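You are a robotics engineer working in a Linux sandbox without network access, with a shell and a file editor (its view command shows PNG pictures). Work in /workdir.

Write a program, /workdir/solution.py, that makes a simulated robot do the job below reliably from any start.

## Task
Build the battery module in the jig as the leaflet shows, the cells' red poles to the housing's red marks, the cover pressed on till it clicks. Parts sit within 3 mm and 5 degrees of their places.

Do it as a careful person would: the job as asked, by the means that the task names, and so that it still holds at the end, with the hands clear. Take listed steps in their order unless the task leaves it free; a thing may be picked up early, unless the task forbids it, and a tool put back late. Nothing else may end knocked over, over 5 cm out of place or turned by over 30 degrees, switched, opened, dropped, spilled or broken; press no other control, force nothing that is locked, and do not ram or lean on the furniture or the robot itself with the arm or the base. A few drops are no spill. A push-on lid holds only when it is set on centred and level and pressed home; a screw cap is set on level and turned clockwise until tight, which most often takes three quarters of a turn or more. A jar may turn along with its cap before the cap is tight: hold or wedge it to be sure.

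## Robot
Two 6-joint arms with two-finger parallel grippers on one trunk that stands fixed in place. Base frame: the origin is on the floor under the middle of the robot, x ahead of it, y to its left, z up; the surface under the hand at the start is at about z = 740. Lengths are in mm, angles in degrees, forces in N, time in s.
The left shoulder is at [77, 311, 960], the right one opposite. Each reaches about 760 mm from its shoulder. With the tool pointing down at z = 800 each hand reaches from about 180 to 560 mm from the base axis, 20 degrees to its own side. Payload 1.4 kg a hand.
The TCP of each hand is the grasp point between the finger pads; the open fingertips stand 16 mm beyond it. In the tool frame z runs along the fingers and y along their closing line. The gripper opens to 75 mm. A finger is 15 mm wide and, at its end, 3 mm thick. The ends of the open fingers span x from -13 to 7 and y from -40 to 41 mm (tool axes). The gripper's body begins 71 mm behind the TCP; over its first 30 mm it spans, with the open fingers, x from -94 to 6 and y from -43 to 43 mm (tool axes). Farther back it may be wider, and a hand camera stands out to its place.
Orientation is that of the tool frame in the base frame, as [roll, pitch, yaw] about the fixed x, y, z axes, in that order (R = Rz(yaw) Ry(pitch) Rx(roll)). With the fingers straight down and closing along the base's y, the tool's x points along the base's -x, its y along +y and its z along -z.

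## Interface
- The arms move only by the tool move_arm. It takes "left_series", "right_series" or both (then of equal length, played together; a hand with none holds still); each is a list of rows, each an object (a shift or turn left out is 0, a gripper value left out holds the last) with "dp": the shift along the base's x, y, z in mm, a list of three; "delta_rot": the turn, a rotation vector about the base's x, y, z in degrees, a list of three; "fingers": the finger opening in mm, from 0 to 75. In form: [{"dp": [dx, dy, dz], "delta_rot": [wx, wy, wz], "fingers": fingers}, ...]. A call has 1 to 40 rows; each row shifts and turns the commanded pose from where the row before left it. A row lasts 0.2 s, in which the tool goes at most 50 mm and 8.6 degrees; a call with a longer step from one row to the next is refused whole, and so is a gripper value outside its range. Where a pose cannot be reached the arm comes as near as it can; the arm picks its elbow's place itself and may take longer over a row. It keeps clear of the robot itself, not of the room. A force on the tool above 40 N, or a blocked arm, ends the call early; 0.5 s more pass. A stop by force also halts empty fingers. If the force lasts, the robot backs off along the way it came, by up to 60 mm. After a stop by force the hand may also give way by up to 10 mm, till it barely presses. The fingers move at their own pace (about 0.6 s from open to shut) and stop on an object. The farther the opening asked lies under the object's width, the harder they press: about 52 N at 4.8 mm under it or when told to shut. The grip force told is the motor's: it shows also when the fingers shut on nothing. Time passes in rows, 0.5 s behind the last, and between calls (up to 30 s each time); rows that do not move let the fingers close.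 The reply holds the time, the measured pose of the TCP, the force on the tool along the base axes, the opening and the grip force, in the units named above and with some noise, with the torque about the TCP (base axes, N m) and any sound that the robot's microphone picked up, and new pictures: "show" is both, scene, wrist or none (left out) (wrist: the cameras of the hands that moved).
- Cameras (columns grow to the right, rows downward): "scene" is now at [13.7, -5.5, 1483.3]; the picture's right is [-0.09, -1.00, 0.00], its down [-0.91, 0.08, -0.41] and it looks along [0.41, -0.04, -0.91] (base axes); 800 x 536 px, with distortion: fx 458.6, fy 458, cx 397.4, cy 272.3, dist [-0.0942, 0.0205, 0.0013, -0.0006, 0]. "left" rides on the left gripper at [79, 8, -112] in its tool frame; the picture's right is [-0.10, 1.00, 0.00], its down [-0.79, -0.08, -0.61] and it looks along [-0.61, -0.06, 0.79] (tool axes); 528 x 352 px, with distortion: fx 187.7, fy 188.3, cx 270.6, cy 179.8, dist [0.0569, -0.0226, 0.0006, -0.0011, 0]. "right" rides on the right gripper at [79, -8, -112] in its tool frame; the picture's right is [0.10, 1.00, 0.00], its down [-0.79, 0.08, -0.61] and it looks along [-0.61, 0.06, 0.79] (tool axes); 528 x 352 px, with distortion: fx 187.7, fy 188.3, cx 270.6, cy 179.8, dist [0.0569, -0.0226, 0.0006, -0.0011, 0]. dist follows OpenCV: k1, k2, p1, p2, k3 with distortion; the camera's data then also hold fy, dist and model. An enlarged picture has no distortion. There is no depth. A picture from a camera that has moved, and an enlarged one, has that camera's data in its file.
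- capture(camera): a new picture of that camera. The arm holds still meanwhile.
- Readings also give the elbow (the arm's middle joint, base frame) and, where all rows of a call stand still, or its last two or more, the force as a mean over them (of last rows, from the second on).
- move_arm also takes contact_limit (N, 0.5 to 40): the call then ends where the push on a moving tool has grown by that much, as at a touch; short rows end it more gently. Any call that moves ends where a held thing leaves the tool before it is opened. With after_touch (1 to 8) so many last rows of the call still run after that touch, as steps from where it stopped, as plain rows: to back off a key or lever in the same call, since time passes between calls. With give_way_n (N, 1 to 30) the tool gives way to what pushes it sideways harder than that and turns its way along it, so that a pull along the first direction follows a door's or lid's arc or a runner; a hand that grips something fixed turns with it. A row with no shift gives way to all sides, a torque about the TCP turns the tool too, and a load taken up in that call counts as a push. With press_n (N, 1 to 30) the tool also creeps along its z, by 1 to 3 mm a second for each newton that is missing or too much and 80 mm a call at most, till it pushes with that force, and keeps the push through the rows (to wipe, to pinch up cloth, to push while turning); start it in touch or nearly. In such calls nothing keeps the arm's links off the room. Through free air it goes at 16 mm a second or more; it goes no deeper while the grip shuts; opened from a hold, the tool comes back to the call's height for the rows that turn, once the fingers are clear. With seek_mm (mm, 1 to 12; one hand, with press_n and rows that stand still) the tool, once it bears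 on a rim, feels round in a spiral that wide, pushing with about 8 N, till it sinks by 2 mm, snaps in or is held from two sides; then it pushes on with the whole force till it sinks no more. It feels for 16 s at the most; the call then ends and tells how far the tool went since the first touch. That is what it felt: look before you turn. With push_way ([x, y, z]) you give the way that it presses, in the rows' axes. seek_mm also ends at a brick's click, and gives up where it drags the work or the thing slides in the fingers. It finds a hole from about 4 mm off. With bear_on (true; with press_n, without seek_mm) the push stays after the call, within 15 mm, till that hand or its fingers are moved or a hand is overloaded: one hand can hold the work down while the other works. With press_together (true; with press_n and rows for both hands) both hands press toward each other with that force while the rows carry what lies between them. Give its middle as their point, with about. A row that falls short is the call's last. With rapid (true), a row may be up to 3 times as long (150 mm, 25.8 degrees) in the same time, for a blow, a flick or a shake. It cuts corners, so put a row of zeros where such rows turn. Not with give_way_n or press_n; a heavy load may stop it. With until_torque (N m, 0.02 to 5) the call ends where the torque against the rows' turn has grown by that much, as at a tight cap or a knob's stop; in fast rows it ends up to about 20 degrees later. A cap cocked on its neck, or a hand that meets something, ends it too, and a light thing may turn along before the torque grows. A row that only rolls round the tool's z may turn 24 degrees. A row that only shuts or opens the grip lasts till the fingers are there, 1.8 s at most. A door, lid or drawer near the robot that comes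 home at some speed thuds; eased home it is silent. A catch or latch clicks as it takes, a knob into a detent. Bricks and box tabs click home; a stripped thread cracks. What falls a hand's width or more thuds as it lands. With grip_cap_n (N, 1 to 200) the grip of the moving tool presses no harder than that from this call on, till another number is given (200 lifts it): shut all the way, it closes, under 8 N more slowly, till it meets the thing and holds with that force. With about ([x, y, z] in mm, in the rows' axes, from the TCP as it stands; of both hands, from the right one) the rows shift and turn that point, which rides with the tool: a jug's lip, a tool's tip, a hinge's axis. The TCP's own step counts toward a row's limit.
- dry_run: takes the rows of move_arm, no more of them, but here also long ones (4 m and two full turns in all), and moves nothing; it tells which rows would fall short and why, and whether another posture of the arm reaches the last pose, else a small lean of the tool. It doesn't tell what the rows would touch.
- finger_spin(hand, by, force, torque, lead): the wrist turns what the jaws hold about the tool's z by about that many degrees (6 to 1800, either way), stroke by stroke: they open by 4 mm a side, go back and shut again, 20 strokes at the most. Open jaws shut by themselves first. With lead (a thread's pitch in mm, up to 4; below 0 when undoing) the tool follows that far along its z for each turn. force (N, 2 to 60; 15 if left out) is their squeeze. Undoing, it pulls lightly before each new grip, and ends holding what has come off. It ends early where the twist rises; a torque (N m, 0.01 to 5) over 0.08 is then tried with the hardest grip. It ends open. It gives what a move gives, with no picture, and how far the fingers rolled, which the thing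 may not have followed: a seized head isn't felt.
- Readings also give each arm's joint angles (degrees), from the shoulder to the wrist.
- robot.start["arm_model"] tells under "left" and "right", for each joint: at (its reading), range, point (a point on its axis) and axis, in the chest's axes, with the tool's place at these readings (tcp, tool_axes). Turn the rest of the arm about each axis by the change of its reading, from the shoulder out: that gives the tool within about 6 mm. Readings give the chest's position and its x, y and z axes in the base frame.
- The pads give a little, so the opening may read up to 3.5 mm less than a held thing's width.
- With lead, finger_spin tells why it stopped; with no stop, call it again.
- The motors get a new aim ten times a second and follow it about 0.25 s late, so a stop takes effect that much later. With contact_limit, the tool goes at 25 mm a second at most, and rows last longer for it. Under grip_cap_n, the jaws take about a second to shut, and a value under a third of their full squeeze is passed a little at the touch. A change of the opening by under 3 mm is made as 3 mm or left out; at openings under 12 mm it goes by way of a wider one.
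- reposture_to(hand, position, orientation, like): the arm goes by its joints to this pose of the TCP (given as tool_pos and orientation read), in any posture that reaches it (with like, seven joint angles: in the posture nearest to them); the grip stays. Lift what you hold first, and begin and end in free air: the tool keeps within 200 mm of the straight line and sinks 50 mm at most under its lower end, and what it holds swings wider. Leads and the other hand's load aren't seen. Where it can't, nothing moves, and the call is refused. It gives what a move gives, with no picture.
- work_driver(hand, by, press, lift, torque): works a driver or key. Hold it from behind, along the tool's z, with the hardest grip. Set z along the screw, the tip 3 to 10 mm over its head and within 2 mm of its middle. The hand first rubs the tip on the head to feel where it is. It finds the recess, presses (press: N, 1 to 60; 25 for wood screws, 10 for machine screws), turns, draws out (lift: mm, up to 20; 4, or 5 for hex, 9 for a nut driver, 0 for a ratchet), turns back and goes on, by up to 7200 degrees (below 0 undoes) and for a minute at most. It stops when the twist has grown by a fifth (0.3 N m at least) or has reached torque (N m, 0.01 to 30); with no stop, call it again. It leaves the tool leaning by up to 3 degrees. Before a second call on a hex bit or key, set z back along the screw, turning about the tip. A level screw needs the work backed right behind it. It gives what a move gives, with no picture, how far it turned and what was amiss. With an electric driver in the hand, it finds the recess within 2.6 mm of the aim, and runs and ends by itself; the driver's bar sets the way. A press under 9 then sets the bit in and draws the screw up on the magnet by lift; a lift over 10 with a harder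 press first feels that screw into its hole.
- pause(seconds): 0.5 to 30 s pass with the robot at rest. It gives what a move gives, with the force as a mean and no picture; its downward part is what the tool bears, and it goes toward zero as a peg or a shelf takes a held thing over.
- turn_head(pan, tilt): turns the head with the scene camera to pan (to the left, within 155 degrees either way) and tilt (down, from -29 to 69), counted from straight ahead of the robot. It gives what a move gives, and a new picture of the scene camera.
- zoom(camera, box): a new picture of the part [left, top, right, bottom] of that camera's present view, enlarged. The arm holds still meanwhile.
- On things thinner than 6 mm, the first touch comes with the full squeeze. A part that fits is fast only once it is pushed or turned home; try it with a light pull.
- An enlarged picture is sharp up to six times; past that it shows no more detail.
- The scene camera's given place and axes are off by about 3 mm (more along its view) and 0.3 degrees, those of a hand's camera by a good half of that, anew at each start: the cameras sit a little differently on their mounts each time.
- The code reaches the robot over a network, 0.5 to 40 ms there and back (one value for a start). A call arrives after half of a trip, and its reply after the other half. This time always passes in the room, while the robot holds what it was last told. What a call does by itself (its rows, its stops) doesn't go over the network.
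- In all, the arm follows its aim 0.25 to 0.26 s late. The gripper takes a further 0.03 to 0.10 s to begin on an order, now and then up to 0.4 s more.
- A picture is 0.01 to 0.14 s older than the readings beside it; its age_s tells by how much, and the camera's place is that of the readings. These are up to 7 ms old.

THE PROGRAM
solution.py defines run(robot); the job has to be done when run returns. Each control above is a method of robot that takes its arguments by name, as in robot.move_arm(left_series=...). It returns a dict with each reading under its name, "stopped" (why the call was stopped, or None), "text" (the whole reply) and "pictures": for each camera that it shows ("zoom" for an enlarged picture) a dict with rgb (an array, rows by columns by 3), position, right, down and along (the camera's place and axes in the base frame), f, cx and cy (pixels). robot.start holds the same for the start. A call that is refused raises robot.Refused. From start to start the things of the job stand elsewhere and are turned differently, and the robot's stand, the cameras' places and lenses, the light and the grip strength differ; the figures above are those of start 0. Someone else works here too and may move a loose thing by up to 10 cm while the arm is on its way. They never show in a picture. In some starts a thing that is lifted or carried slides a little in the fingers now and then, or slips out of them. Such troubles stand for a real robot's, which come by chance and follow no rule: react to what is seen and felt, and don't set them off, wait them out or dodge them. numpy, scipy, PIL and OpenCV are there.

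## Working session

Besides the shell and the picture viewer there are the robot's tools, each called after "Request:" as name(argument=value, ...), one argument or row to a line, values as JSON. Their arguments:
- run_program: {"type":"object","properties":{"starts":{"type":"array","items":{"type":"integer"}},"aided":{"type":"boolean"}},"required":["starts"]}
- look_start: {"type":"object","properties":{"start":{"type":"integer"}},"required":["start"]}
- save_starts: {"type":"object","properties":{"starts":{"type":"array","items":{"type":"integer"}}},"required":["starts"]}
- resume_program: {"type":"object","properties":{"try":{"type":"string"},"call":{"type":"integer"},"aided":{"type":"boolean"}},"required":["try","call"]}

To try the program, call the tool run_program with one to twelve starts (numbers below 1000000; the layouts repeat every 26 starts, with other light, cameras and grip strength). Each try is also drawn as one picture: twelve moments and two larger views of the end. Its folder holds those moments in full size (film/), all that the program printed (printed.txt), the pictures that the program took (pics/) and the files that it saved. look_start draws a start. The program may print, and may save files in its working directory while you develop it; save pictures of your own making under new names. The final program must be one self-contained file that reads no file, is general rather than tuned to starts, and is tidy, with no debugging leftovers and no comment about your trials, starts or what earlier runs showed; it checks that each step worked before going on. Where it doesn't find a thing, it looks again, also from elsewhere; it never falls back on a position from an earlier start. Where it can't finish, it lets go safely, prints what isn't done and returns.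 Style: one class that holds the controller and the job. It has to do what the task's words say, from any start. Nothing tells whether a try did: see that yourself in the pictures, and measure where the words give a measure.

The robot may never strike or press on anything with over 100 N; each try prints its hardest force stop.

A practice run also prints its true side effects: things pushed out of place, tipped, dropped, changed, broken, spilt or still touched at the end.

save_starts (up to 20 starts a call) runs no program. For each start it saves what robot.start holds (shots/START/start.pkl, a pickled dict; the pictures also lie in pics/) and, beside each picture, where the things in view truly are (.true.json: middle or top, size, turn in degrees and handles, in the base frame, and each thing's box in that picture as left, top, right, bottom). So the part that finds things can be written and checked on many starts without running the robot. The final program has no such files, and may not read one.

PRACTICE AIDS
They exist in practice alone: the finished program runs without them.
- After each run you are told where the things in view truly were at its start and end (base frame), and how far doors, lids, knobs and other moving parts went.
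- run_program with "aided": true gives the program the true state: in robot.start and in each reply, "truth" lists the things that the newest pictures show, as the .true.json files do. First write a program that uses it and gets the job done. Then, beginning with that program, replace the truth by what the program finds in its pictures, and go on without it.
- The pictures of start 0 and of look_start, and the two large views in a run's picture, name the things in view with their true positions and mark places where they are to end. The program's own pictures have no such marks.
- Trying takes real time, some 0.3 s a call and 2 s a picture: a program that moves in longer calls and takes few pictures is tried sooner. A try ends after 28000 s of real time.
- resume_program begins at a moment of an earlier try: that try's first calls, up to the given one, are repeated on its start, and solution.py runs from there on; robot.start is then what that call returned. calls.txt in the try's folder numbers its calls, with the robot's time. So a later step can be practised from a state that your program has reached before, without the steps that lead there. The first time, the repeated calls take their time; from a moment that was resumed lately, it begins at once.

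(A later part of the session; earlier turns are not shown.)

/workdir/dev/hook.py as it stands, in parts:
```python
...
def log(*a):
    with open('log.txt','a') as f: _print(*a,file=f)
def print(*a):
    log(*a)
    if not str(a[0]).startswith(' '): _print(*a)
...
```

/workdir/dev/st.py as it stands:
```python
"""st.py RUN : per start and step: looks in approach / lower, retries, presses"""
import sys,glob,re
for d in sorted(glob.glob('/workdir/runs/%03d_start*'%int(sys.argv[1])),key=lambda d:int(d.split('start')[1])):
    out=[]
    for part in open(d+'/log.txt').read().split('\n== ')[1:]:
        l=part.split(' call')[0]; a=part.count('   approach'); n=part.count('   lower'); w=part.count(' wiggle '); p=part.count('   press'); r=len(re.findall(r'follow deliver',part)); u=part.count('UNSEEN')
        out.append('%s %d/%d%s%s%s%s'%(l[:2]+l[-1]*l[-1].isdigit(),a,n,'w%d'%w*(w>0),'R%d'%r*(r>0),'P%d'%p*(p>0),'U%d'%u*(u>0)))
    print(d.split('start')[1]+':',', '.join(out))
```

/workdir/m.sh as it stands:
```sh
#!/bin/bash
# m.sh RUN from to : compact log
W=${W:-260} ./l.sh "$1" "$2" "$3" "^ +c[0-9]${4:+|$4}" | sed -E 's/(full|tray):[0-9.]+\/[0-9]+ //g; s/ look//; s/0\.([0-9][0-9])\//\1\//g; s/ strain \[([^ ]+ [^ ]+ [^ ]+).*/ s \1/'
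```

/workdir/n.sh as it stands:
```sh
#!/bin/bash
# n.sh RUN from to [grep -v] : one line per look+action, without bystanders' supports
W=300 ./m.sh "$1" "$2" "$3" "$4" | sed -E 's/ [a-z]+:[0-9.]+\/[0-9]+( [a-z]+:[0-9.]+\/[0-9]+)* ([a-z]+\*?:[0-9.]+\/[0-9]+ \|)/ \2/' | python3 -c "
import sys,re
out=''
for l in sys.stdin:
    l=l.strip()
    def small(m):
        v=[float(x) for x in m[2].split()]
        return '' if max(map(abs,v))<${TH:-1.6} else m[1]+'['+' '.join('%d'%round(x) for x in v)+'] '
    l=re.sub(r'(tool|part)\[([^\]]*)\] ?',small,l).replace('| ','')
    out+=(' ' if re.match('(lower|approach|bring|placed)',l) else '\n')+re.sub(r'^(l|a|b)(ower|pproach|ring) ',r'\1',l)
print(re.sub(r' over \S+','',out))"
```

Request:
run_program(
  starts=[18,26,27,28,29,30,31,33,34,35,36,37],
  aided=true,
)

```text
start 18: the program ran to its end; ended at 1396 s after 1640 calls; force stops 0; side effects: none; picture: runs/033_start18/film.png
truly, at the start (base frame, mm): prismatic cell middle [431.0, 325.0, 783.0], turned -61.0 degrees; prismatic cell middle [427.0, 246.0, 783.0], turned -91.0 degrees; prismatic cell middle [448.0, 162.0, 783.0], turned -79.0 degrees; prismatic cell middle [419.0, 67.0, 783.0], turned -62.0 degrees; cell separator middle [620.0, 231.0, 777.0], turned -90.0 degrees; cell separator middle [620.0, 184.0, 777.0], turned -90.0 degrees; cell separator middle [620.0, 139.0, 777.0], turned -90.0 degrees; pole frame middle [644.0, -208.0, 746.0], turned -95.0 degrees; sense board middle [529.0, -245.0, 762.0], turned -90.0 degrees; bus bar middle [481.0, -228.0, 757.0], turned -88.0 degrees; bus bar middle [484.0, -302.0, 757.0], turned -101.0 degrees; bus bar middle [494.0, -373.0, 757.0], turned -94.0 degrees; red terminal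 pillar middle [529.0, -330.0, 764.0], turned -90.0 degrees; black terminal pillar middle [529.0, -380.0, 764.0], turned -90.0 degrees; vented cover middle [651.0, -382.0, 777.0], turned -106.0 degrees; four-cell housing middle [515.0, -50.0, 799.0], turned -90.0 degrees
truly, at the end (base frame, mm): prismatic cell middle [515.0, -64.0, 795.0], turned -90.0 degrees; prismatic cell middle [515.0, -36.0, 795.0], turned 90.0 degrees; prismatic cell middle [515.0, -91.0, 795.0], turned 90.0 degrees; prismatic cell middle [515.0, -10.0, 795.0], turned -90.0 degrees; cell separator middle [516.0, -78.0, 793.0], turned -90.0 degrees; cell separator middle [515.0, -51.0, 793.0], turned -89.0 degrees; cell separator middle [514.0, -23.0, 793.0], turned -89.0 degrees; pole frame middle [515.0, -51.0, 830.0], turned -90.0 degrees; sense board middle [516.0, -51.0, 834.0], turned -90.0 degrees; bus bar middle [532.0, -23.0, 836.0], turned -89.0 degrees; bus bar middle [532.0, -78.0, 836.0], turned -91.0 degrees; bus bar middle [499.0, -50.0, 836.0], turned -89.0 degrees; red terminal pillar middle [499.0, -10.0, 844.0], turned 6.0 degrees; black terminal pillar middle [498.0, -91.0, 844.0], turned 15.0 degrees; vented cover middle [515.0, -50.0, 829.0], turned -90.0 degrees
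The module is built and its cover has clicked.

start 26: the program ran to its end; ended at 1174 s after 1445 calls; force stops 0; side effects: none; picture: runs/033_start26/film.png
truly, at the start (base frame, mm): prismatic cell middle [519.0, 278.0, 783.0], turned -116.0 degrees; prismatic cell middle [395.0, 202.0, 783.0], turned -117.0 degrees; prismatic cell middle [371.0, 62.0, 783.0], turned -69.0 degrees; prismatic cell middle [461.0, 120.0, 783.0], turned -109.0 degrees; cell separator middle [620.0, 231.0, 777.0], turned -90.0 degrees; cell separator middle [620.0, 184.0, 777.0], turned -90.0 degrees; cell separator middle [620.0, 139.0, 777.0], turned -90.0 degrees; pole frame middle [630.0, -196.0, 746.0], turned -92.0 degrees; sense board middle [529.0, -245.0, 762.0], turned -90.0 degrees; bus bar middle [490.0, -237.0, 757.0], turned -91.0 degrees; bus bar middle [479.0, -295.0, 757.0], turned -90.0 degrees; bus bar middle [482.0, -361.0, 757.0], turned -93.0 degrees; red terminal pillar middle [529.0, -330.0, 764.0], turned -90.0 degrees; black terminal pillar middle [529.0, -380.0, 764.0], turned -90.0 degrees; vented cover middle [693.0, -406.0, 777.0], turned -74.0 degrees
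truly, at the end (base frame, mm): prismatic cell middle [516.0, -36.0, 795.0], turned 90.0 degrees; prismatic cell middle [516.0, -9.0, 795.0], turned -90.0 degrees; prismatic cell middle [516.0, -90.0, 795.0], turned 90.0 degrees; pole frame middle [516.0, -50.0, 830.0], turned -90.0 degrees; sense board middle [516.0, -51.0, 834.0], turned -91.0 degrees; bus bar middle [533.0, -22.0, 836.0], turned -89.0 degrees; bus bar middle [534.0, -76.0, 836.0], turned -90.0 degrees; bus bar middle [500.0, -49.0, 836.0], turned -90.0 degrees; red terminal pillar middle [499.0, -9.0, 844.0], turned 10.0 degrees; black terminal pillar middle [500.0, -90.0, 844.0], turned 10.0 degrees; vented cover middle [515.0, -50.0, 829.0], turned -90.0 degrees
The module is built and its cover has clicked.

start 27: the program ran to its end; ended at 1385 s after 1613 calls; force stops 0; side effects: none; picture: runs/033_start27/film.png
truly, at the start (base frame, mm): prismatic cell middle [392.0, 166.0, 783.0], turned -67.0 degrees; prismatic cell middle [470.0, 215.0, 783.0], turned -82.0 degrees; prismatic cell middle [501.0, 146.0, 783.0], turned -83.0 degrees; prismatic cell middle [390.0, 14.0, 783.0], turned -122.0 degrees; cell separator middle [620.0, 231.0, 777.0], turned -90.0 degrees; cell separator middle [620.0, 184.0, 777.0], turned -90.0 degrees; cell separator middle [620.0, 139.0, 777.0], turned -90.0 degrees; pole frame middle [625.0, -158.0, 746.0], turned -93.0 degrees; sense board middle [529.0, -245.0, 762.0], turned -90.0 degrees; bus bar middle [495.0, -229.0, 757.0], turned -98.0 degrees; bus bar middle [479.0, -295.0, 757.0], turned -90.0 degrees; bus bar middle [489.0, -361.0, 757.0], turned -109.0 degrees; red terminal pillar middle [529.0, -330.0,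 764.0], turned -90.0 degrees; black terminal pillar middle [529.0, -380.0, 764.0], turned -90.0 degrees; vented cover middle [753.0, -309.0, 777.0], turned -65.0 degrees
truly, at the end (base frame, mm): prismatic cell middle [516.0, -91.0, 795.0], turned 90.0 degrees; prismatic cell middle [516.0, -64.0, 795.0], turned -90.0 degrees; prismatic cell middle [516.0, -37.0, 795.0], turned 90.0 degrees; prismatic cell middle [516.0, -10.0, 795.0], turned -90.0 degrees; pole frame middle [516.0, -51.0, 830.0], turned -90.0 degrees; sense board middle [516.0, -51.0, 834.0], turned -90.0 degrees; bus bar middle [533.0, -23.0, 836.0], turned -91.0 degrees; bus bar middle [533.0, -78.0, 836.0], turned -89.0 degrees; bus bar middle [499.0, -50.0, 836.0], turned -89.0 degrees; red terminal pillar middle [500.0, -9.0, 844.0], turned 4.0 degrees; black terminal pillar middle [499.0, -91.0, 844.0], turned 12.0 degrees; vented cover middle [515.0, -50.0, 829.0], turned -90.0 degrees
The module is built and its cover has clicked.

start 28: the program ran to its end; ended at 1330 s after 1601 calls; force stops 0; side effects: none; picture: runs/033_start28/film.png
truly, at the start (base frame, mm): prismatic cell middle [487.0, 331.0, 783.0], turned -64.0 degrees; prismatic cell middle [497.0, 231.0, 783.0], turned -109.0 degrees; prismatic cell middle [409.0, 177.0, 783.0], turned -66.0 degrees; prismatic cell middle [533.0, 121.0, 783.0], turned -96.0 degrees; cell separator middle [620.0, 231.0, 777.0], turned -90.0 degrees; cell separator middle [620.0, 184.0, 777.0], turned -90.0 degrees; cell separator middle [620.0, 139.0, 777.0], turned -90.0 degrees; pole frame middle [626.0, -174.0, 746.0], turned -100.0 degrees; sense board middle [529.0, -245.0, 762.0], turned -90.0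 degrees; bus bar middle [487.0, -235.0, 757.0], turned -93.0 degrees; bus bar middle [481.0, -300.0, 757.0], turned -91.0 degrees; bus bar middle [493.0, -363.0, 757.0], turned -82.0 degrees; red terminal pillar middle [529.0, -330.0, 764.0], turned -90.0 degrees; black terminal pillar middle [529.0, -380.0, 764.0], turned -90.0 degrees; vented cover middle [713.0, -345.0, 777.0], turned -85.0 degrees; four-cell housing middle [515.0, -50.0, 799.0], turned -90.0 degrees
truly, at the end (base frame, mm): prismatic cell middle [516.0, -63.0, 795.0], turned -90.0 degrees; prismatic cell middle [516.0, -36.0, 795.0], turned 90.0 degrees; prismatic cell middle [515.0, -10.0, 795.0], turned -89.0 degrees; prismatic cell middle [516.0, -90.0, 795.0], turned 90.0 degrees; cell separator middle [516.0, -77.0, 793.0], turned -91.0 degrees; cell separator middle [516.0, -50.0, 793.0], turned -90.0 degrees; cell separator middle [516.0, -23.0, 793.0], turned -90.0 degrees; pole frame middle [516.0, -51.0, 830.0], turned -90.0 degrees; sense board middle [516.0, -50.0, 834.0], turned -91.0 degrees; bus bar middle [533.0, -23.0, 836.0], turned -88.0 degrees; bus bar middle [534.0, -77.0, 836.0], turned -90.0 degrees; bus bar middle [499.0, -50.0, 836.0], turned -90.0 degrees; red terminal pillar middle [498.0, -10.0, 844.0], turned 11.0 degrees; black terminal pillar middle [499.0, -90.0, 844.0], turned 9.0 degrees; vented cover middle [515.0, -50.0, 829.0], turned -90.0 degrees
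The module is built and its cover has clicked.

start 29: the program ran to its end; ended at 1301 s after 1563 calls; force stops 0; side effects: none; picture: runs/033_start29/film.png
truly, at the start (base frame, mm): prismatic cell middle [398.0, 251.0, 783.0], turned -103.0 degrees; prismatic cell middle [515.0, 261.0, 783.0], turned -90.0 degrees; prismatic cell middle [470.0, 163.0, 783.0], turned -91.0 degrees; prismatic cell middle [524.0, 98.0, 783.0], turned -112.0 degrees; cell separator middle [620.0, 231.0, 777.0], turned -90.0 degrees; cell separator middle [620.0, 184.0, 777.0], turned -90.0 degrees; cell separator middle [620.0, 139.0, 777.0], turned -90.0 degrees; pole frame middle [640.0, -271.0, 746.0], turned -74.0 degrees; sense board middle [529.0, -245.0, 762.0], turned -90.0 degrees; bus bar middle [485.0, -223.0, 757.0], turned -95.0 degrees; bus bar middle [491.0, -297.0, 757.0], turned -80.0 degrees; bus bar middle [490.0, -358.0, 757.0], turned -99.0 degrees; red terminal pillar middle [529.0, -330.0, 764.0], turned -90.0 degrees; black terminal pillar middle [529.0, -380.0, 764.0], turned -90.0 degrees; vented cover middle [655.0, -429.0, 777.0], turned -72.0 degrees
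truly, at the end (base frame, mm): prismatic cell middle [516.0, -37.0, 795.0], turned 90.0 degrees; prismatic cell middle [516.0, -91.0, 795.0], turned 90.0 degrees; prismatic cell middle [516.0, -10.0, 795.0], turned -90.0 degrees; pole frame middle [516.0, -50.0, 830.0], turned 90.0 degrees; sense board middle [516.0, -50.0, 834.0], turned -90.0 degrees; bus bar middle [533.0, -23.0, 836.0], turned -89.0 degrees; bus bar middle [533.0, -78.0, 836.0], turned -90.0 degrees; bus bar middle [499.0, -50.0, 836.0], turned -90.0 degrees; red terminal pillar middle [499.0, -10.0, 844.0], turned 5.0 degrees; black terminal pillar middle [499.0, -92.0, 844.0], turned 11.0 degrees; vented cover middle [515.0, -50.0, 829.0], turned -90.0 degrees
The module is built and its cover has clicked.

start 30: the program ran to its end; ended at 1260 s after 1571 calls; force stops 0; side effects: none; picture: runs/033_start30/film.png
truly, at the start (base frame, mm): prismatic cell middle [383.0, 286.0, 783.0], turned -89.0 degrees; prismatic cell middle [483.0, 205.0, 783.0], turned -85.0 degrees; prismatic cell middle [374.0, 133.0, 783.0], turned -104.0 degrees; prismatic cell middle [504.0, 135.0, 783.0], turned -95.0 degrees; cell separator middle [620.0, 231.0, 777.0], turned -90.0 degrees; cell separator middle [620.0, 184.0, 777.0], turned -90.0 degrees; cell separator middle [620.0, 139.0, 777.0], turned -90.0 degrees; pole frame middle [665.0, -217.0, 746.0], turned -57.0 degrees; sense board middle [529.0, -245.0, 762.0], turned -90.0 degrees; bus bar middle [496.0, -221.0, 757.0], turned -84.0 degrees; bus bar middle [490.0, -296.0, 757.0], turned -93.0 degrees; bus bar middle [494.0, -359.0, 757.0], turned -101.0 degrees; red terminal pillar middle [529.0, -330.0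, 764.0], turned -90.0 degrees; black terminal pillar middle [529.0, -380.0, 764.0], turned -90.0 degrees; vented cover middle [667.0, -377.0, 777.0], turned -78.0 degrees
truly, at the end (base frame, mm): prismatic cell middle [516.0, -64.0, 795.0], turned -90.0 degrees; prismatic cell middle [516.0, -37.0, 795.0], turned 90.0 degrees; prismatic cell middle [516.0, -10.0, 795.0], turned -90.0 degrees; prismatic cell middle [516.0, -91.0, 795.0], turned 90.0 degrees; pole frame middle [516.0, -51.0, 830.0], turned -90.0 degrees; sense board middle [516.0, -51.0, 834.0], turned -90.0 degrees; bus bar middle [533.0, -23.0, 836.0], turned -90.0 degrees; bus bar middle [533.0, -77.0, 836.0], turned -90.0 degrees; bus bar middle [499.0, -50.0, 836.0], turned -89.0 degrees; red terminal pillar middle [499.0, -11.0, 844.0], turned 5.0 degrees; black terminal pillar middle [499.0, -91.0, 844.0], turned 13.0 degrees; vented cover middle [515.0, -50.0, 829.0], turned -90.0 degrees
frame: a frame is no longer where it was seen
The module is built and its cover has clicked.

start 31: the program ran to its end; ended at 1270 s after 1564 calls; force stops 0; side effects: none; picture: runs/033_start31/film.png
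truly, at the start (base frame, mm): prismatic cell middle [412.0, 165.0, 783.0], turned -80.0 degrees; prismatic cell middle [456.0, 215.0, 783.0], turned -107.0 degrees; prismatic cell middle [515.0, 156.0, 783.0], turned -59.0 degrees; prismatic cell middle [413.0, 44.0, 783.0], turned -49.0 degrees; cell separator middle [620.0, 231.0, 777.0], turned -90.0 degrees; cell separator middle [620.0, 184.0, 777.0], turned -90.0 degrees; cell separator middle [620.0, 139.0, 777.0], turned -90.0 degrees; pole frame middle [617.0, -220.0, 746.0], turned -99.0 degrees; sense board middle [529.0, -245.0, 762.0], turned -90.0 degrees; bus bar middle [489.0, -222.0, 757.0], turned -92.0 degrees; bus bar middle [487.0, -281.0, 757.0], turned -92.0 degrees; bus bar middle [492.0, -364.0, 757.0], turned -89.0 degrees; red terminal pillar middle [529.0, -330.0, 764.0], turned -90.0 degrees; black terminal pillar middle [529.0, -380.0, 764.0], turned -90.0 degrees; vented cover middle [647.0, -380.0, 777.0], turned -100.0 degrees
truly, at the end (base frame, mm): prismatic cell middle [516.0, -91.0, 795.0], turned 90.0 degrees; prismatic cell middle [516.0, -64.0, 795.0], turned -90.0 degrees; prismatic cell middle [516.0, -37.0, 795.0], turned 90.0 degrees; prismatic cell middle [516.0, -10.0, 795.0], turned -90.0 degrees; pole frame middle [516.0, -51.0, 830.0], turned -90.0 degrees; sense board middle [516.0, -51.0, 834.0], turned -90.0 degrees; bus bar middle [534.0, -23.0, 836.0], turned -90.0 degrees; bus bar middle [533.0, -77.0, 836.0], turned -90.0 degrees; bus bar middle [499.0, -50.0, 836.0], turned -89.0 degrees; red terminal pillar middle [499.0, -10.0, 844.0], turned 7.0 degrees; black terminal pillar middle [499.0, -91.0, 844.0], turned 13.0 degrees; vented cover middle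 [515.0, -51.0, 829.0], turned -90.0 degrees
The module is built and its cover has clicked.

start 33: the program ran to its end; ended at 1270 s after 1585 calls; force stops 0; side effects: none; picture: runs/033_start33/film.png
truly, at the start (base frame, mm): prismatic cell middle [396.0, 190.0, 783.0], turned -94.0 degrees; prismatic cell middle [483.0, 215.0, 783.0], turned -84.0 degrees; prismatic cell middle [381.0, 41.0, 783.0], turned -74.0 degrees; prismatic cell middle [504.0, 117.0, 783.0], turned -83.0 degrees; cell separator middle [620.0, 231.0, 777.0], turned -90.0 degrees; cell separator middle [620.0, 184.0, 777.0], turned -90.0 degrees; cell separator middle [620.0, 139.0, 777.0], turned -90.0 degrees; pole frame middle [637.0, -232.0, 746.0], turned -118.0 degrees; sense board middle [529.0, -245.0, 762.0], turned -90.0 degrees; bus bar middle [497.0, -221.0, 757.0], turned -87.0 degrees; bus bar middle [477.0, -304.0, 757.0], turned -89.0 degrees; bus bar middle [491.0, -367.0, 757.0], turned -89.0 degrees; red terminal pillar middle [529.0, -330.0, 764.0], turned -90.0 degrees; black terminal pillar middle [529.0, -380.0, 764.0], turned -90.0 degrees; vented cover middle [643.0, -373.0, 777.0], turned -99.0 degrees
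truly, at the end (base frame, mm): prismatic cell middle [516.0, -37.0, 795.0], turned 90.0 degrees; prismatic cell middle [516.0, -64.0, 795.0], turned -90.0 degrees; prismatic cell middle [516.0, -10.0, 795.0], turned -90.0 degrees; prismatic cell middle [516.0, -90.0, 795.0], turned 90.0 degrees; pole frame middle [516.0, -51.0, 830.0], turned -90.0 degrees; sense board middle [516.0, -51.0, 834.0], turned -90.0 degrees; bus bar middle [534.0, -23.0, 836.0], turned -90.0 degrees; bus bar middle [533.0, -77.0, 836.0], turned -90.0 degrees; bus bar middle [499.0, -49.0, 836.0], turned -88.0 degrees; red terminal pillar middle [500.0, -10.0, 844.0], turned 15.0 degrees; black terminal pillar middle [499.0, -90.0, 844.0], turned 14.0 degrees; vented cover middle [515.0, -50.0, 829.0], turned -90.0 degrees
The module is built and its cover has clicked.

start 34: the program ran to its end; ended at 1196 s after 1417 calls; force stops 0; side effects: none; picture: runs/033_start34/film.png
truly, at the start (base frame, mm): prismatic cell middle [389.0, 209.0, 783.0], turned -94.0 degrees; prismatic cell middle [393.0, 149.0, 783.0], turned -75.0 degrees; prismatic cell middle [489.0, 158.0, 783.0], turned -77.0 degrees; prismatic cell middle [384.0, 47.0, 783.0], turned -110.0 degrees; cell separator middle [620.0, 231.0, 777.0], turned -90.0 degrees; cell separator middle [620.0, 184.0, 777.0], turned -90.0 degrees; cell separator middle [620.0, 139.0, 777.0], turned -90.0 degrees; pole frame middle [625.0, -203.0, 746.0], turned -81.0 degrees; sense board middle [529.0, -245.0, 762.0], turned -90.0 degrees; bus bar middle [487.0, -238.0, 757.0], turned -81.0 degrees; bus bar middle [479.0, -295.0, 757.0], turned -90.0 degrees; bus bar middle [487.0, -356.0, 757.0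], turned -88.0 degrees; red terminal pillar middle [529.0, -330.0, 764.0], turned -90.0 degrees; black terminal pillar middle [529.0, -380.0, 764.0], turned -90.0 degrees; vented cover middle [701.0, -391.0, 777.0], turned -107.0 degrees
truly, at the end (base frame, mm): prismatic cell middle [516.0, -64.0, 795.0], turned -90.0 degrees; prismatic cell middle [516.0, -91.0, 795.0], turned 90.0 degrees; prismatic cell middle [516.0, -37.0, 795.0], turned 90.0 degrees; prismatic cell middle [516.0, -10.0, 795.0], turned -90.0 degrees; pole frame middle [516.0, -51.0, 830.0], turned -90.0 degrees; sense board middle [516.0, -51.0, 834.0], turned -91.0 degrees; bus bar middle [534.0, -23.0, 836.0], turned -90.0 degrees; bus bar middle [534.0, -77.0, 836.0], turned -90.0 degrees; bus bar middle [499.0, -50.0, 836.0], turned -90.0 degrees; red terminal pillar middle [499.0, -11.0, 844.0], turned 9.0 degrees; black terminal pillar middle [499.0, -91.0, 844.0], turned 13.0 degrees; vented cover middle [515.0, -50.0, 829.0], turned -90.0 degrees
The module is built and its cover has clicked.

start 35: the program ran to its end; ended at 1250 s after 1494 calls; force stops 0; side effects: none; picture: runs/033_start35/film.png
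truly, at the start (base frame, mm): prismatic cell middle [475.0, 308.0, 783.0], turned -49.0 degrees; prismatic cell middle [520.0, 245.0, 783.0], turned -70.0 degrees; prismatic cell middle [446.0, 193.0, 783.0], turned -85.0 degrees; prismatic cell middle [425.0, 99.0, 783.0], turned -112.0 degrees; cell separator middle [620.0, 231.0, 777.0], turned -90.0 degrees; cell separator middle [620.0, 184.0, 777.0], turned -90.0 degrees; cell separator middle [620.0, 139.0, 777.0], turned -90.0 degrees; pole frame middle [623.0, -193.0, 746.0], turned -53.0 degrees; sense board middle [529.0, -245.0, 762.0], turned -90.0 degrees; bus bar middle [484.0, -219.0, 757.0], turned -87.0 degrees; bus bar middle [487.0, -306.0, 757.0], turned -78.0 degrees; bus bar middle [479.0, -367.0, 757.0], turned -90.0 degrees; red terminal pillar middle [529.0, -330.0, 764.0], turned -90.0 degrees; black terminal pillar middle [529.0, -380.0, 764.0], turned -90.0 degrees; vented cover middle [630.0, -391.0, 777.0], turned -89.0 degrees
truly, at the end (base frame, mm): prismatic cell middle [516.0, -63.0, 795.0], turned -90.0 degrees; prismatic cell middle [516.0, -90.0, 795.0], turned 90.0 degrees; prismatic cell middle [516.0, -10.0, 795.0], turned -90.0 degrees; pole frame middle [516.0, -50.0, 830.0], turned 90.0 degrees; sense board middle [516.0, -50.0, 834.0], turned -90.0 degrees; bus bar middle [533.0, -23.0, 836.0], turned -90.0 degrees; bus bar middle [534.0, -77.0, 836.0], turned -90.0 degrees; bus bar middle [499.0, -50.0, 836.0], turned -89.0 degrees; red terminal pillar middle [499.0, -10.0, 844.0], turned 12.0 degrees; black terminal pillar middle [500.0, -90.0, 844.0], turned 14.0 degrees; vented cover middle [515.0, -50.0, 829.0], turned -90.0 degrees
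The module is built and its cover has clicked.

start 36: the program ran to its end; ended at 1319 s after 1539 calls; force stops 0; side effects: none; picture: runs/033_start36/film.png
truly, at the start (base frame, mm): prismatic cell middle [408.0, 160.0, 783.0], turned -100.0 degrees; prismatic cell middle [394.0, 234.0, 783.0], turned -107.0 degrees; prismatic cell middle [484.0, 162.0, 783.0], turned -88.0 degrees; prismatic cell middle [535.0, 95.0, 783.0], turned -87.0 degrees; cell separator middle [620.0, 231.0, 777.0], turned -90.0 degrees; cell separator middle [620.0, 184.0, 777.0], turned -90.0 degrees; cell separator middle [620.0, 139.0, 777.0], turned -90.0 degrees; pole frame middle [612.0, -292.0, 746.0], turned -90.0 degrees; sense board middle [529.0, -245.0, 762.0], turned -90.0 degrees; bus bar middle [479.0, -223.0, 757.0], turned -90.0 degrees; bus bar middle [485.0, -281.0, 757.0], turned -85.0 degrees; bus bar middle [483.0, -370.0, 757.0], turned -92.0 degrees; red terminal pillar middle [529.0, -330.0, 764.0], turned -90.0 degrees; black terminal pillar middle [529.0, -380.0, 764.0], turned -90.0 degrees; vented cover middle [769.0, -327.0, 777.0], turned -92.0 degrees
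truly, at the end (base frame, mm): prismatic cell middle [516.0, -10.0, 795.0], turned -90.0 degrees; prismatic cell middle [516.0, -64.0, 795.0], turned -90.0 degrees; prismatic cell middle [516.0, -37.0, 795.0], turned 90.0 degrees; prismatic cell middle [516.0, -91.0, 795.0], turned 90.0 degrees; pole frame middle [516.0, -51.0, 830.0], turned -90.0 degrees; sense board middle [516.0, -50.0, 834.0], turned -90.0 degrees; bus bar middle [533.0, -23.0, 836.0], turned -89.0 degrees; bus bar middle [533.0, -78.0, 836.0], turned -89.0 degrees; bus bar middle [499.0, -50.0, 836.0], turned -90.0 degrees; red terminal pillar middle [499.0, -11.0, 844.0], turned 8.0 degrees; black terminal pillar middle [499.0, -91.0, 844.0], turned 13.0 degrees; vented cover middle [515.0, -50.0, 829.0], turned -90.0 degrees
frame: a frame is no longer where it was seen
The module is built and its cover has clicked.

start 37: the program ran to its end; ended at 1201 s after 1451 calls; force stops 0; side effects: none; picture: runs/033_start37/film.png
truly, at the start (base frame, mm): prismatic cell middle [403.0, 246.0, 783.0], turned -121.0 degrees; prismatic cell middle [511.0, 243.0, 783.0], turned -77.0 degrees; prismatic cell middle [502.0, 155.0, 783.0], turned -108.0 degrees; prismatic cell middle [474.0, 96.0, 783.0], turned -110.0 degrees; cell separator middle [620.0, 231.0, 777.0], turned -90.0 degrees; cell separator middle [620.0, 184.0, 777.0], turned -90.0 degrees; cell separator middle [620.0, 139.0, 777.0], turned -90.0 degrees; pole frame middle [607.0, -234.0, 746.0], turned -89.0 degrees; sense board middle [529.0, -245.0, 762.0], turned -90.0 degrees; bus bar middle [487.0, -234.0, 757.0], turned -87.0 degrees; bus bar middle [486.0, -296.0, 757.0], turned -89.0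 degrees; bus bar middle [489.0, -361.0, 757.0], turned -79.0 degrees; red terminal pillar middle [529.0, -330.0, 764.0], turned -90.0 degrees; black terminal pillar middle [529.0, -380.0, 764.0], turned -90.0 degrees; vented cover middle [623.0, -418.0, 777.0], turned -102.0 degrees
truly, at the end (base frame, mm): prismatic cell middle [516.0, -37.0, 795.0], turned 90.0 degrees; prismatic cell middle [516.0, -90.0, 795.0], turned 90.0 degrees; prismatic cell middle [516.0, -9.0, 795.0], turned -90.0 degrees; pole frame middle [516.0, -51.0, 830.0], turned -90.0 degrees; sense board middle [516.0, -51.0, 834.0], turned -90.0 degrees; bus bar middle [533.0, -22.0, 836.0], turned -92.0 degrees; bus bar middle [533.0, -77.0, 836.0], turned -90.0 degrees; bus bar middle [499.0, -49.0, 836.0], turned -89.0 degrees; red terminal pillar middle [498.0, -10.0, 844.0], turned 4.0 degrees; black terminal pillar middle [499.0, -91.0, 844.0], turned 13.0 degrees; vented cover middle [515.0, -50.0, 829.0], turned -90.0 degrees
The module is built and its cover has clicked.
```

```bash
cd /workdir && python dev/st.py 33; du -sh runs/033_start18/* | sort -h | tail -4; ls runs | wc -l; for s in 30 36; do ./n.sh 33_$s frame board 'has [^f]|examine' | head -12 | cut -c1-170; done
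```

```text
18: ce1 5/19, ce4 12/62w5R1, ce2 8/31, ce3 8/27, se1 4/25, se2 5/25, se3 5/23, fr 8/20, bo 5/17, ba1 4/17, ba3 4/17, ba2 5/17, re 4/22, bl 5/26R1, co 5/28P8U2
26: ce1 4/17, ce4 8/27, ce2 8/27, ce3 8/27, se1 7/25, se2 4/23, se3 5/22, fr 4/19, bo 4/16, ba1 7/16, ba3 4/17, ba2 4/16, re 4/17, bl 4/15, co 5/28P7U2
27: ce1 7/18, ce4 8/26, ce2 9/25, ce3 9/28, se1 6/26, se2 8/33, se3 5/24, fr 14/27, bo 9/16, ba1 5/19, ba3 4/18, ba2 9/16, re 4/16, bl 7/16, co 4/29P8U2
28: ce1 8/29, ce4 8/31, ce2 10/26, ce3 8/28, se1 4/25, se2 4/26, se3 7/27, fr 9/28, bo 7/17, ba1 8/22, ba3 4/17, ba2 5/17, re 5/18, bl 4/13, co 4/28P9U2
29: ce1 6/17, ce4 9/28, ce2 9/28, ce3 8/27, se1 4/30, se2 7/23, se3 4/25, fr 11/28, bo 4/16, ba1 8/16, ba3 8/16, ba2 5/16, re 4/19, bl 4/14, co 4/29P9U2
30: ce1 5/18, ce4 8/29, ce2 10/31, ce3 9/27U2, se1 6/27, se2 4/25, se3 4/24, fr 12/26, bo 6/17, ba1 6/16, ba3 6/17, ba2 5/18, re 7/16, bl 5/16, co 4/29P9U2
31: ce1 11/31, ce4 8/27, ce2 9/26, ce3 8/28, se1 5/29, se2 5/28, se3 3/22, fr 4/18, bo 4/16, ba1 5/17, ba3 4/18, ba2 9/18, re 5/15, bl 4/16, co 4/27P9U2
33: ce1 4/21, ce4 15/37R1, ce2 11/32, ce3 8/39R1, se1 4/24, se2 4/22, se3 5/22, fr 5/19, bo 8/18, ba1 7/18, ba3 8/19, ba2 4/17, re 4/19, bl 6/17, co 4/28P10U2
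34: ce1 6/17, ce4 8/28, ce2 10/25, ce3 8/27, se1 5/24, se2 5/23, se3 4/22, fr 4/18, bo 4/17, ba1 4/16, ba3 4/17, ba2 4/16, re 4/17, bl 4/15, co 4/29P6U2
35: ce1 5/18, ce4 8/23, ce2 8/25, ce3 8/28, se1 4/30, se2 4/24, se3 4/25, fr 9/27, bo 5/17, ba1 5/17, ba3 5/16, ba2 4/17, re 4/18, bl 4/15, co 4/29P8U2
36: ce1 10/27, ce4 8/30, ce2 8/26, ce3 8/29, se1 4/25, se2 5/24, se3 4/21, fr 5/18, bo 4/15, ba1 4/18, ba3 4/18, ba2 5/17, re 4/18, bl 4/17, co 5/29P6U2
37: ce1 5/18, ce4 8/27, ce2 10/30, ce3 8/24, se1 5/26, se2 5/23, se3 4/24, fr 4/16, bo 5/16, ba1 4/21, ba3 6/16, ba2 5/15, re 4/16, bl 4/15, co 8/27P8U2
1.4M	runs/033_start18/film.png
3.1M	runs/033_start18/film
134M	runs/033_start18/v
363M	runs/033_start18/pics
94

== frame call 854 t 1411
#280 choose [665.7 -214.1 740.4 -0.1 -0.1 33.2] right merit 12.6 q [3.3 86 0 93.8 -0.1 60.1] FERRY [365.9 -46 740 0 0 30 ] 2.4s
#281 d14 fram:45/340 tool[12 -31 -2 2 1 -2] part[6 -3 -5 0 0 0] T[21 -50 -4 -2 0.]
frame: a frame is no longer where it was seen
#282 stock 12 pictures
has full jig [515 -46.4 748.9 -0 0 0.1]
has full rack [620.1 189.4 748.3 -0 -0 0.2]
has frame [639.6 -118.3 740.4 -0 -0 36.7] fram:92/210 T[2 4 0 -0 0.]
#283 choose [639.6 -118.3 740.4 -0 -0 36.7] right merit 8.5 q [8.7 87.9 0 99.2 13.2 61.2] FERRY [365.9 -45.9 740 0 0 30 ] 2.2s
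#284 d14 fram:88/159 tool[-12 30 5 0 0 2] T[1 3 1 -0 0.] a[18.9 -34 -43.7 -0.5 1.9 -1.4] [0 0 0.]
#285 d4 fram:87/186 tool[-3 8 1 0 0 0] T[1 4 1 -0 0.] a[-0.9 -10 -17 -0.6 0.9 0.2] [6.4 -1.2 1.3]

== frame call 875 t 1558
#280 choose [613.6 -292.5 740 -0 -0 0.1] right merit 11.6 q [0.4 75.5 19.2 85.2 15 -89.7] 0.0s
#281 d14 fram:03/439 tool[0 -2 1 -1 0 0] part[0 0 -3 0 0 3] T[-48 34 -3 7 0.]
frame: a frame is no longer where it was seen
#282 stock 14 pictures
has full jig [515.8 -50.6 747.5 -0 -0 0 ]
has full rack [620.3 183.3 747.9 -0 -0 0.1]
has frame [662.6 -327 740.1 -0 -0 -4.3] fram:85/237 T[2 -1 0 -0 0.]
#283 choose [662.6 -327 740.1 -0 -0 -4.3] right merit 14.5 q [-2.9 85.3 0 94.3 15 -88.5] 0.0s
#284 d14 fram:78/397 T[1 -1 0 -0 0.] a[6 -0.3 -45.5 1.1 -0.9 1.3] [0 0 0.]
#285 d4 fram:88/250 T[0 -1 0 -0 0.] a[1 -2.1 -12.3 0.2 -0.4 0.1] [0.3 1.1 -2.3]
```

```bash
cd /workdir && cat > dev/fz.py <<'EOF'
"""fz.py RUN : per start, the moves with the greatest upward force, by step and caller"""
import sys,glob,re
for d in sorted(glob.glob('/workdir/runs/%03d_start*'%int(sys.argv[1]))):
    lab='';best={};mode=''
    for l in open(d+'/log.txt'):
        if l.startswith('== '): lab=l[3:].split(' call')[0]
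        m=re.match(r'   (approach|bring|lower|placed|press)',l)
        if m: mode=m[1]
        m=re.match(r'\s+c(\d+) (\w+) (\w+) .*F \[([^\]]*)\]',l)
        if m:
            f=[float(x) for x in m[4].split()]
            k=(lab,mode if 'nudge' in m[2]+m[3] else m[3] if m[2]=='follow' else m[2])
            best[k]=max(best.get(k,0),f[2])
    print(d[-7:],*['%s/%s:%d'%(a,b,v) for (a,b),v in best.items() if v>(13 if b in('lower','draw_back') else 7)])
EOF
python dev/fz.py 33
```

```text
start18 cell 4/lower:14 cell 4/wiggle:11 cover/press:13
start26 cover/press:14
start27 cover/press:16
start28 cover/press:16
start29 cover/set_fingers:7 cover/press:18
start30 cover/press:21
start31 cover/press:15
start33 cover/press:17
start34 cover/press:14
start35 cover/press:20
start36 cover/press:15
start37 cover/set_fingers:8 cover/press:17
```

```bash
cd /workdir && for d in runs/0[0-2]*; do rm -rf $d/pics; done; du -sh runs; cat dev/st.py; ./n.sh 33_18 'cell 4' 'cell 2' 'has|examine' | cut -c1-170 | sed -n 1,75p
```

```text
23G	runs
"""st.py RUN : per start and step: looks in approach / lower, retries, presses"""
import sys,glob,re
for d in sorted(glob.glob('/workdir/runs/%03d_start*'%int(sys.argv[1])),key=lambda d:int(d.split('start')[1])):
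    out=[]
    for part in open(d+'/log.txt').read().split('\n== ')[1:]:
        l=part.split(' call')[0]; a=part.count('   approach'); n=part.count('   lower'); w=part.count(' wiggle '); p=part.count('   press'); r=len(re.findall(r'follow deliver',part)); u=part.count('UNSEEN')
        out.append('%s %d/%d%s%s%s%s'%(l[:2]+l[-1]*l[-1].isdigit(),a,n,'w%d'%w*(w>0),'R%d'%r*(r>0),'P%d'%p*(p>0),'U%d'%u*(u>0)))
    print(d.split('start')[1]+':',', '.join(out))

== cell 4 call 128 t 227
#33 choose [442.3 158.7 740 0.1 -0 10.4] left merit 14.7 q [20.6 35.4 86.3 45.3 -7.7 30.2] FERRY [359.1 -51.9 740 0 0 30 ] 0.5s
#34 d14 cell:87/168 tool[-7 2 -3 -2 2 2] T[-5 -2 -2 0 0.] a[8.4 -1.5 -74.9 1.8 -2.4 0.5] [0 0 0.]
#35 d4 cell:97/151 T[-5 -3 -1 -0 0.] a[-0.4 -2.7 -48 0.3 0.2 -0.2] [2.3 1.7 -0.1]
#36 d4 cell:80/135 T[-5 -3 -1 -0 0.] a[-1.2 -1.7 -4 -0.2 0.6 -0.2] [1.3 0.2 -1.2]
#37 d4 cell:76/130 T[-5 -3 -1 -0 0.] a[-1.1 -1.7 -1.4 -0.4 0.3 -0.2] [1.7 0.8 -0.6]
#38 d8 cell*:87/88 tool[0 1 -2 0 0 0] T[-5 -2 0 -0 0.]
#39 d12 cell*:89/163 tool[0 6 -4 2 0 1] T[-6 -2 -0 0 3.] b[2.3 -10.2 5.6 -2.4 -1 -1.2] [0 0 0.] l[2.5 -10.3 -19.4 -2.4 -0.9 -1.2] s 0 0 0
#40 d3 cell*:91/172 T[-6 -3 -0 0 1.] l[-3.5 -4.9 -11.1 -1.2 0.4 -1.2] s 1 0.2 -1.4
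#41 d3 cell*:90/174 T[-6 -3 -0 -0 0.] l[-2.5 -1.7 -7.4 -0.5 0.3 -0.6] s 0.8 -0 -0.4
#42 d3 cell*:92/173 T[-6 -2 -0 -1 0.] l[-0.8 -0.1 -6.3 -0.3 0.3 -0.2] s 0.4 -0.2 0.2
#43 d3 cell*:93/171 T[-6 -2 -0 0 0.] l[-0 -0.2 -4.4 -0.3 0.2 -0.1] s 0.1 0 0.2
#44 d3 cell*:93/172 T[-6 -3 -0 0 0.] l[-0.7 0.6 -4.1 -0.1 0.4 -0.1] s 0.3 -0.2 0.5
#45 d3 cell*:93/170 T[-6 -2 -0 0 0.] l[-0.4 0.8 -3.3 -0.1 0.4 -0.1] s 0.2 -0.3 0.5
#46 d3 cell*:94/171 T[-6 -3 -0 0 0.] l[1.2 -0.8 -0.5 -0.3 0.2 0 ] s -0.6 0.7 -0.8
#47 d3 cell*:94/170 T[-6 -2 -1 0 0.] l[0.8 -0.3 0.1 -0.2 0.3 0 ] s -0.8 1.1 0.9
#48 d3 cell*:93/170 T[-6 -2 -0 -0 0.] l[0.7 -0.1 -0.1 -0.2 0.2 0.4] s -1.3 1.2 2.6
#49 choose [358.9 -52.3 740 -0 -0 29.9] right merit 14.4 q [37.1 33.8 85.3 62.3 -9.9 97.4] 0.0s
#50 d14 cell:92/211 tool[-4 11 0 2 -4 -2] T[-7 -2 -0 0 0.] a[9.3 -12.3 -62.6 -2.7 2.5 0.9] [0 0 0.]
#51 d4 cell:96/136 tool[0 0 -2 0 0 0] T[-7 -2 0 -0 0.] a[-0.2 -4.8 -32.7 -0.1 0.8 1.2] [2.7 1.7 -1.4]
#52 d4 cell:96/136 T[-7 -2 0 -0 0.] a[-3.3 -1.7 -34.5 -0 0.7 0.3] [2.7 0.5 -1.2]
#53 d4 cell:94/135 T[-6 -2 0 -0 0.] a[-0.9 1.6 -34.4 0.6 -0.1 -0.3] [-0.1 -1.8 -0.8]
#54 d4 cell:87/132 T[-7 -2 0 0 0.] a[1.1 3 -10 0.5 -0.1 -0.2] [-1.7 -1.9 4.1]
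#55 d4 cell:84/136 T[-7 -2 0 0 0.] a[0.7 2.6 -4.2 0.6 -0.3 -0.1] [-2.5 -2.3 2.8]
#56 d4 cell:85/136 T[-7 -2 0 0 0.] a[-0.4 1.4 -3.2 0.6 -0.2 -0.1] [-2 -2.3 2.5]
#57 d4 cell:84/131 T[-7 -2 0 0 0.] a[-0.9 0.9 -1.2 0.6 -0.2 -0.2] [-1.3 -2.5 3 ]
#58 d8 cell*:84/101 tool[0 -1 -3 0 0 0] T[-6 -3 -2 1 0.]
#59 d12 cell*:84/149 tool[2 1 -2 0 -1 0] T[-7 -3 -0 1 1.] b[3.2 1.7 -1.1 0.5 0.1 0.5] [0 0 0.]
#60 d5 cell*:90/151 T[-7 -3 0 0 2.] b[-6 -4.1 1.6 -0.4 1.6 -0.1] [3.8 2.4 -2.3]
#61 d5 cell*:90/157 T[-6 -2 0 0 1.] b[-2.8 -1.1 -0.2 -0.1 0.5 -0.2] [4.9 2.4 -1.1]
#62 d5 cell*:93/144 tool[-2 0 -1 0 0 0] T[-6 -3 0 -0 0.] b[3.3 -0.8 0.7 -0.4 0.1 0.1] [-1 0.7 -0.2]
#63 d5 cell*:93/149 T[-6 -2 -1 0 5.] b[6.4 2.3 3.3 -2.1 4.2 -0.1] [-4.3 -1.3 -3.5] l[5.9 -1.8 -50.7 -2.1 4.2 -0.2] s 0 0 0
#64 d3 cell*:89/145 T[-6 -3 -1 0 6.] l[1.3 -1.6 -51.6 -2.5 4.9 -0 ] s 0.3 0.3 1.5
#65 d3 cell*:88/141 T[-5 -2 1 1 6.] l[-1.4 -2.5 -50.3 -2.3 4.5 -0.7] s 0.8 0.6 1.2
#66 d3 cell*:86/143 T[-7 -2 -0 0 5.] l[0.2 -1.6 -45.2 -2.4 4.6 -0 ] s 0.4 0.4 0.1
#67 d3 cell*:86/141 T[-6 -2 1 0 5.] l[-1.6 -1.7 -44.2 -2.4 4.6 -0.2] s 1.1 0.7 0.3
#68 d3 cell*:87/127 tool[-1 0 -3 0 1 0] T[-7 -2 -1 0 5.] l[0.6 -2 -37.8 -2.4 4.3 -0.2] s 1.2 1.7 -2.3
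#69 d3 cell*:87/139 T[-6 -2 0 0 5.] l[-2.5 -1.7 -40.4 -2.1 4.6 -0.4] s 2.4 2.4 0.2
#70 d3 cell*:89/140 tool[2 1 1 0 0 0] T[-7 -3 0 0 5.] l[-1 -1.5 -38.4 -2.1 4.7 0 ] s 0.2 2.2 -2.4
#71 d3 cell*:88/128 T[-6 -2 -1 0 5.] l[-0.4 -1.5 -37.7 -2 4.5 -0.2] s 0.2 2.5 -2
#72 d3 cell*:87/143 T[-6 -3 0 0 5.] l[-1.9 -1.2 -39.8 -1.7 4.8 -0.1] s 2.1 3.6 0.6
#73 d3 cell*:88/123 T[-6 -3 -1 0 5.] l[0 -1.1 -37.5 -1.6 4.3 -0.2] s 2.4 4.5 -0.1
#74 d3 cell*:87/129 T[-6 -3 -1 0 5.] l[0.2 -1 -36.6 -1.5 4.2 -0.2] s 2.4 4.7 1
#75 d3 cell*:86/121 T[-7 -3 -1 0 5.] l[0.3 -0.8 -33.3 -1.2 4.1 -0.2] s 2.1 5.2 2
#76 d3 cell*:88/122 T[-6 -3 -1 0 4.] l[-0 -0.7 -29.6 -1.1 4.2 -0.3] s 1 4.8 1.5
#77 d3 cell*:89/115 T[-6 -3 -1 0 4.] l[-0.2 -0.4 -25.7 -0.8 4 -0.3] s 1.8 5.7 1.6
#78 d3 cell*:90/111 T[-7 -3 -0 0 4.] l[-0.4 -0.4 -23.8 -0.7 4 -0.3] s 1.4 5.3 3
#79 d3 cell*:90/113 T[-7 -3 -1 0 4.] l[-0.5 -0.3 -23.6 -0.7 4 -0.3] s 3 6.6 4.4
#80 d3 cell*:87/113 T[-7 -3 -1 0 4.] l[-0.5 -0.5 -22.5 -0.8 3.8 -0.4] s 4.6 7.1 4
#81 d3 cell*:88/112 T[-7 -3 0 0 4.] l[-0.5 -0.5 -22.3 -0.8 3.7 -0.4] s 4.2 7.4 3.1
#82 d3 cell*:88/112 T[-6 -2 -0 0 4.] l[-0.6 -1.1 -22.1 -1.2 3.7 -0.3] s 3.8 6.9 2.3
#83 d3 cell*:89/110 T[-6 -2 -0 0 4.] l[-0.5 -1 -21.9 -1.2 3.7 -0.3] s 4.3 6.3 4.7
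#84 d3 cell*:88/110 T[-6 -2 -1 0 4.] l[-0.6 -0.9 -21.7 -0.9 3.7 -0.4] s 6.5 8.1 6
#85 d3 cell*:88/109 T[-6 -2 -1 0 4.] l[-0.6 -0.9 -21.5 -0.9 3.7 -0.3] s 6.5 7.9 5.3
#86 d3 cell*:89/115 T[-7 -3 -0 0 4.] l[-0.5 0.3 -23.9 0 4.2 -0.3] s 7.4 7.8 7.2
#87 d3 cell*:90/109 T[-7 -3 -0 0 4.] l[-0.5 0.3 -23.8 0 4.1 -0.3] s 6 6.9 5
#88 d3 cell*:89/118 tool[-2 -2 -2 0 0 0] T[-6 -3 -1 0 5.] l[-0.2 0.3 -28.4 -0.2 4.4 -0.2] s 0 0 0
#89 d3 cell*:89/114 T[-7 -3 -1 0 5.] l[-0.3 0.4 -26.6 -0.1 4.4 -0.2] s -1.6 -0.9 3
#90 d3 cell*:88/109 T[-7 -3 -1 0 4.] l[-0.5 0.4 -24.5 -0.1 4.3 -0.3] s -2.1 -1.3 6.2
#91 d3 cell*:89/111 T[-7 -3 0 0 4.] l[-0.5 0.4 -24.3 -0.1 4.3 -0.4] s -0.1 -1.2 8.3
#92 d3 cell*:87/113 T[-7 -3 -0 0 4.] l[-0.5 0.4 -24.2 -0.1 4.2 -0.3] s 1.3 -1 9.2
#93 d3 cell*:89/111 T[-6 -3 -0 0 4.] l[-0.5 0.5 -23.8 -0 4.1 -0.3] s 2.5 -0.7 9.2
#94 d3 cell*:89/110 T[-6 -3 -1 0 4.] l[-0.5 0.5 -23.7 0 4 -0.3] s 2.5 -1.3 8
#95 d3 cell*:89/111 T[-6 -2 -1 0 4.] l[-0.5 -1.8 -22.7 -0.8 3.8 -0.3] s 3.6 -0.2 7.4
#96 d3 cell*:87/111 tool[2 1 1 0 0 0] T[-6 -2 -1 0 4.] l[-0.4 -1.8 -22.5 -1 3.7 -0.4] s 3.8 1 8.9
#97 d3 cell*:88/112 tool[-2 0 0 0 0 0] T[-6 -3 -0 0 4.] l[-0.5 -1.7 -22 -1.2 3.6 -0.2] s 6.3 3 9.1
#98 d3 cell*:87/112 T[-6 -3 -0 0 4.] l[-0.5 -1.7 -21.9 -1.3 3.6 -0.2] s 5.8 3.8 8.3
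#99 d3 cell*:86/108 T[-6 -2 -1 0 4.] l[-0.5 -1.1 -20.4 -1.3 3.3 -0.3] s 7.4 5.4 7.6
#100 d3 cell*:89/97 T[-6 -3 -1 0 3.] l[-0.6 -0.5 -18.6 -0.8 3.1 -0.3] s 7.1 5.4 5.1
#101 d3 cell*:90/101 T[-6 -3 -1 0 3.] l[-0.8 -0.4 -18.4 -0.8 3.2 -0.2] s 6 5.5 7.6
#102 d3 cell*:88/98 tool[2 1 1 0 0 0] T[-6 -3 -1 0 4.] l[-0.7 -0.5 -18.2 -0.8 3.1 -0.3] s 5.7 5.5 8.5
#103 d3 cell*:91/93 tool[1 1 2 0 -1 0] T[-6 -3 -0 0 3.] l[-0.7 -0.2 -17.1 -0.6 2.9 -0.1] s 6.7 5.7 7.7
#104 d3 cell*:90/95 tool[-1 0 -2 0 0 0] T[-6 -3 -0 0 3.] l[-0.7 -0.2 -16.7 -0.6 2.9 -0.2] s 9.2 6.9 10.4
#105 d3 cell*:89/93 T[-6 -3 -1 0 3.] l[-0.8 -0.2 -16.6 -0.7 3 -0.1] s 8.9 7.1 8.5
```

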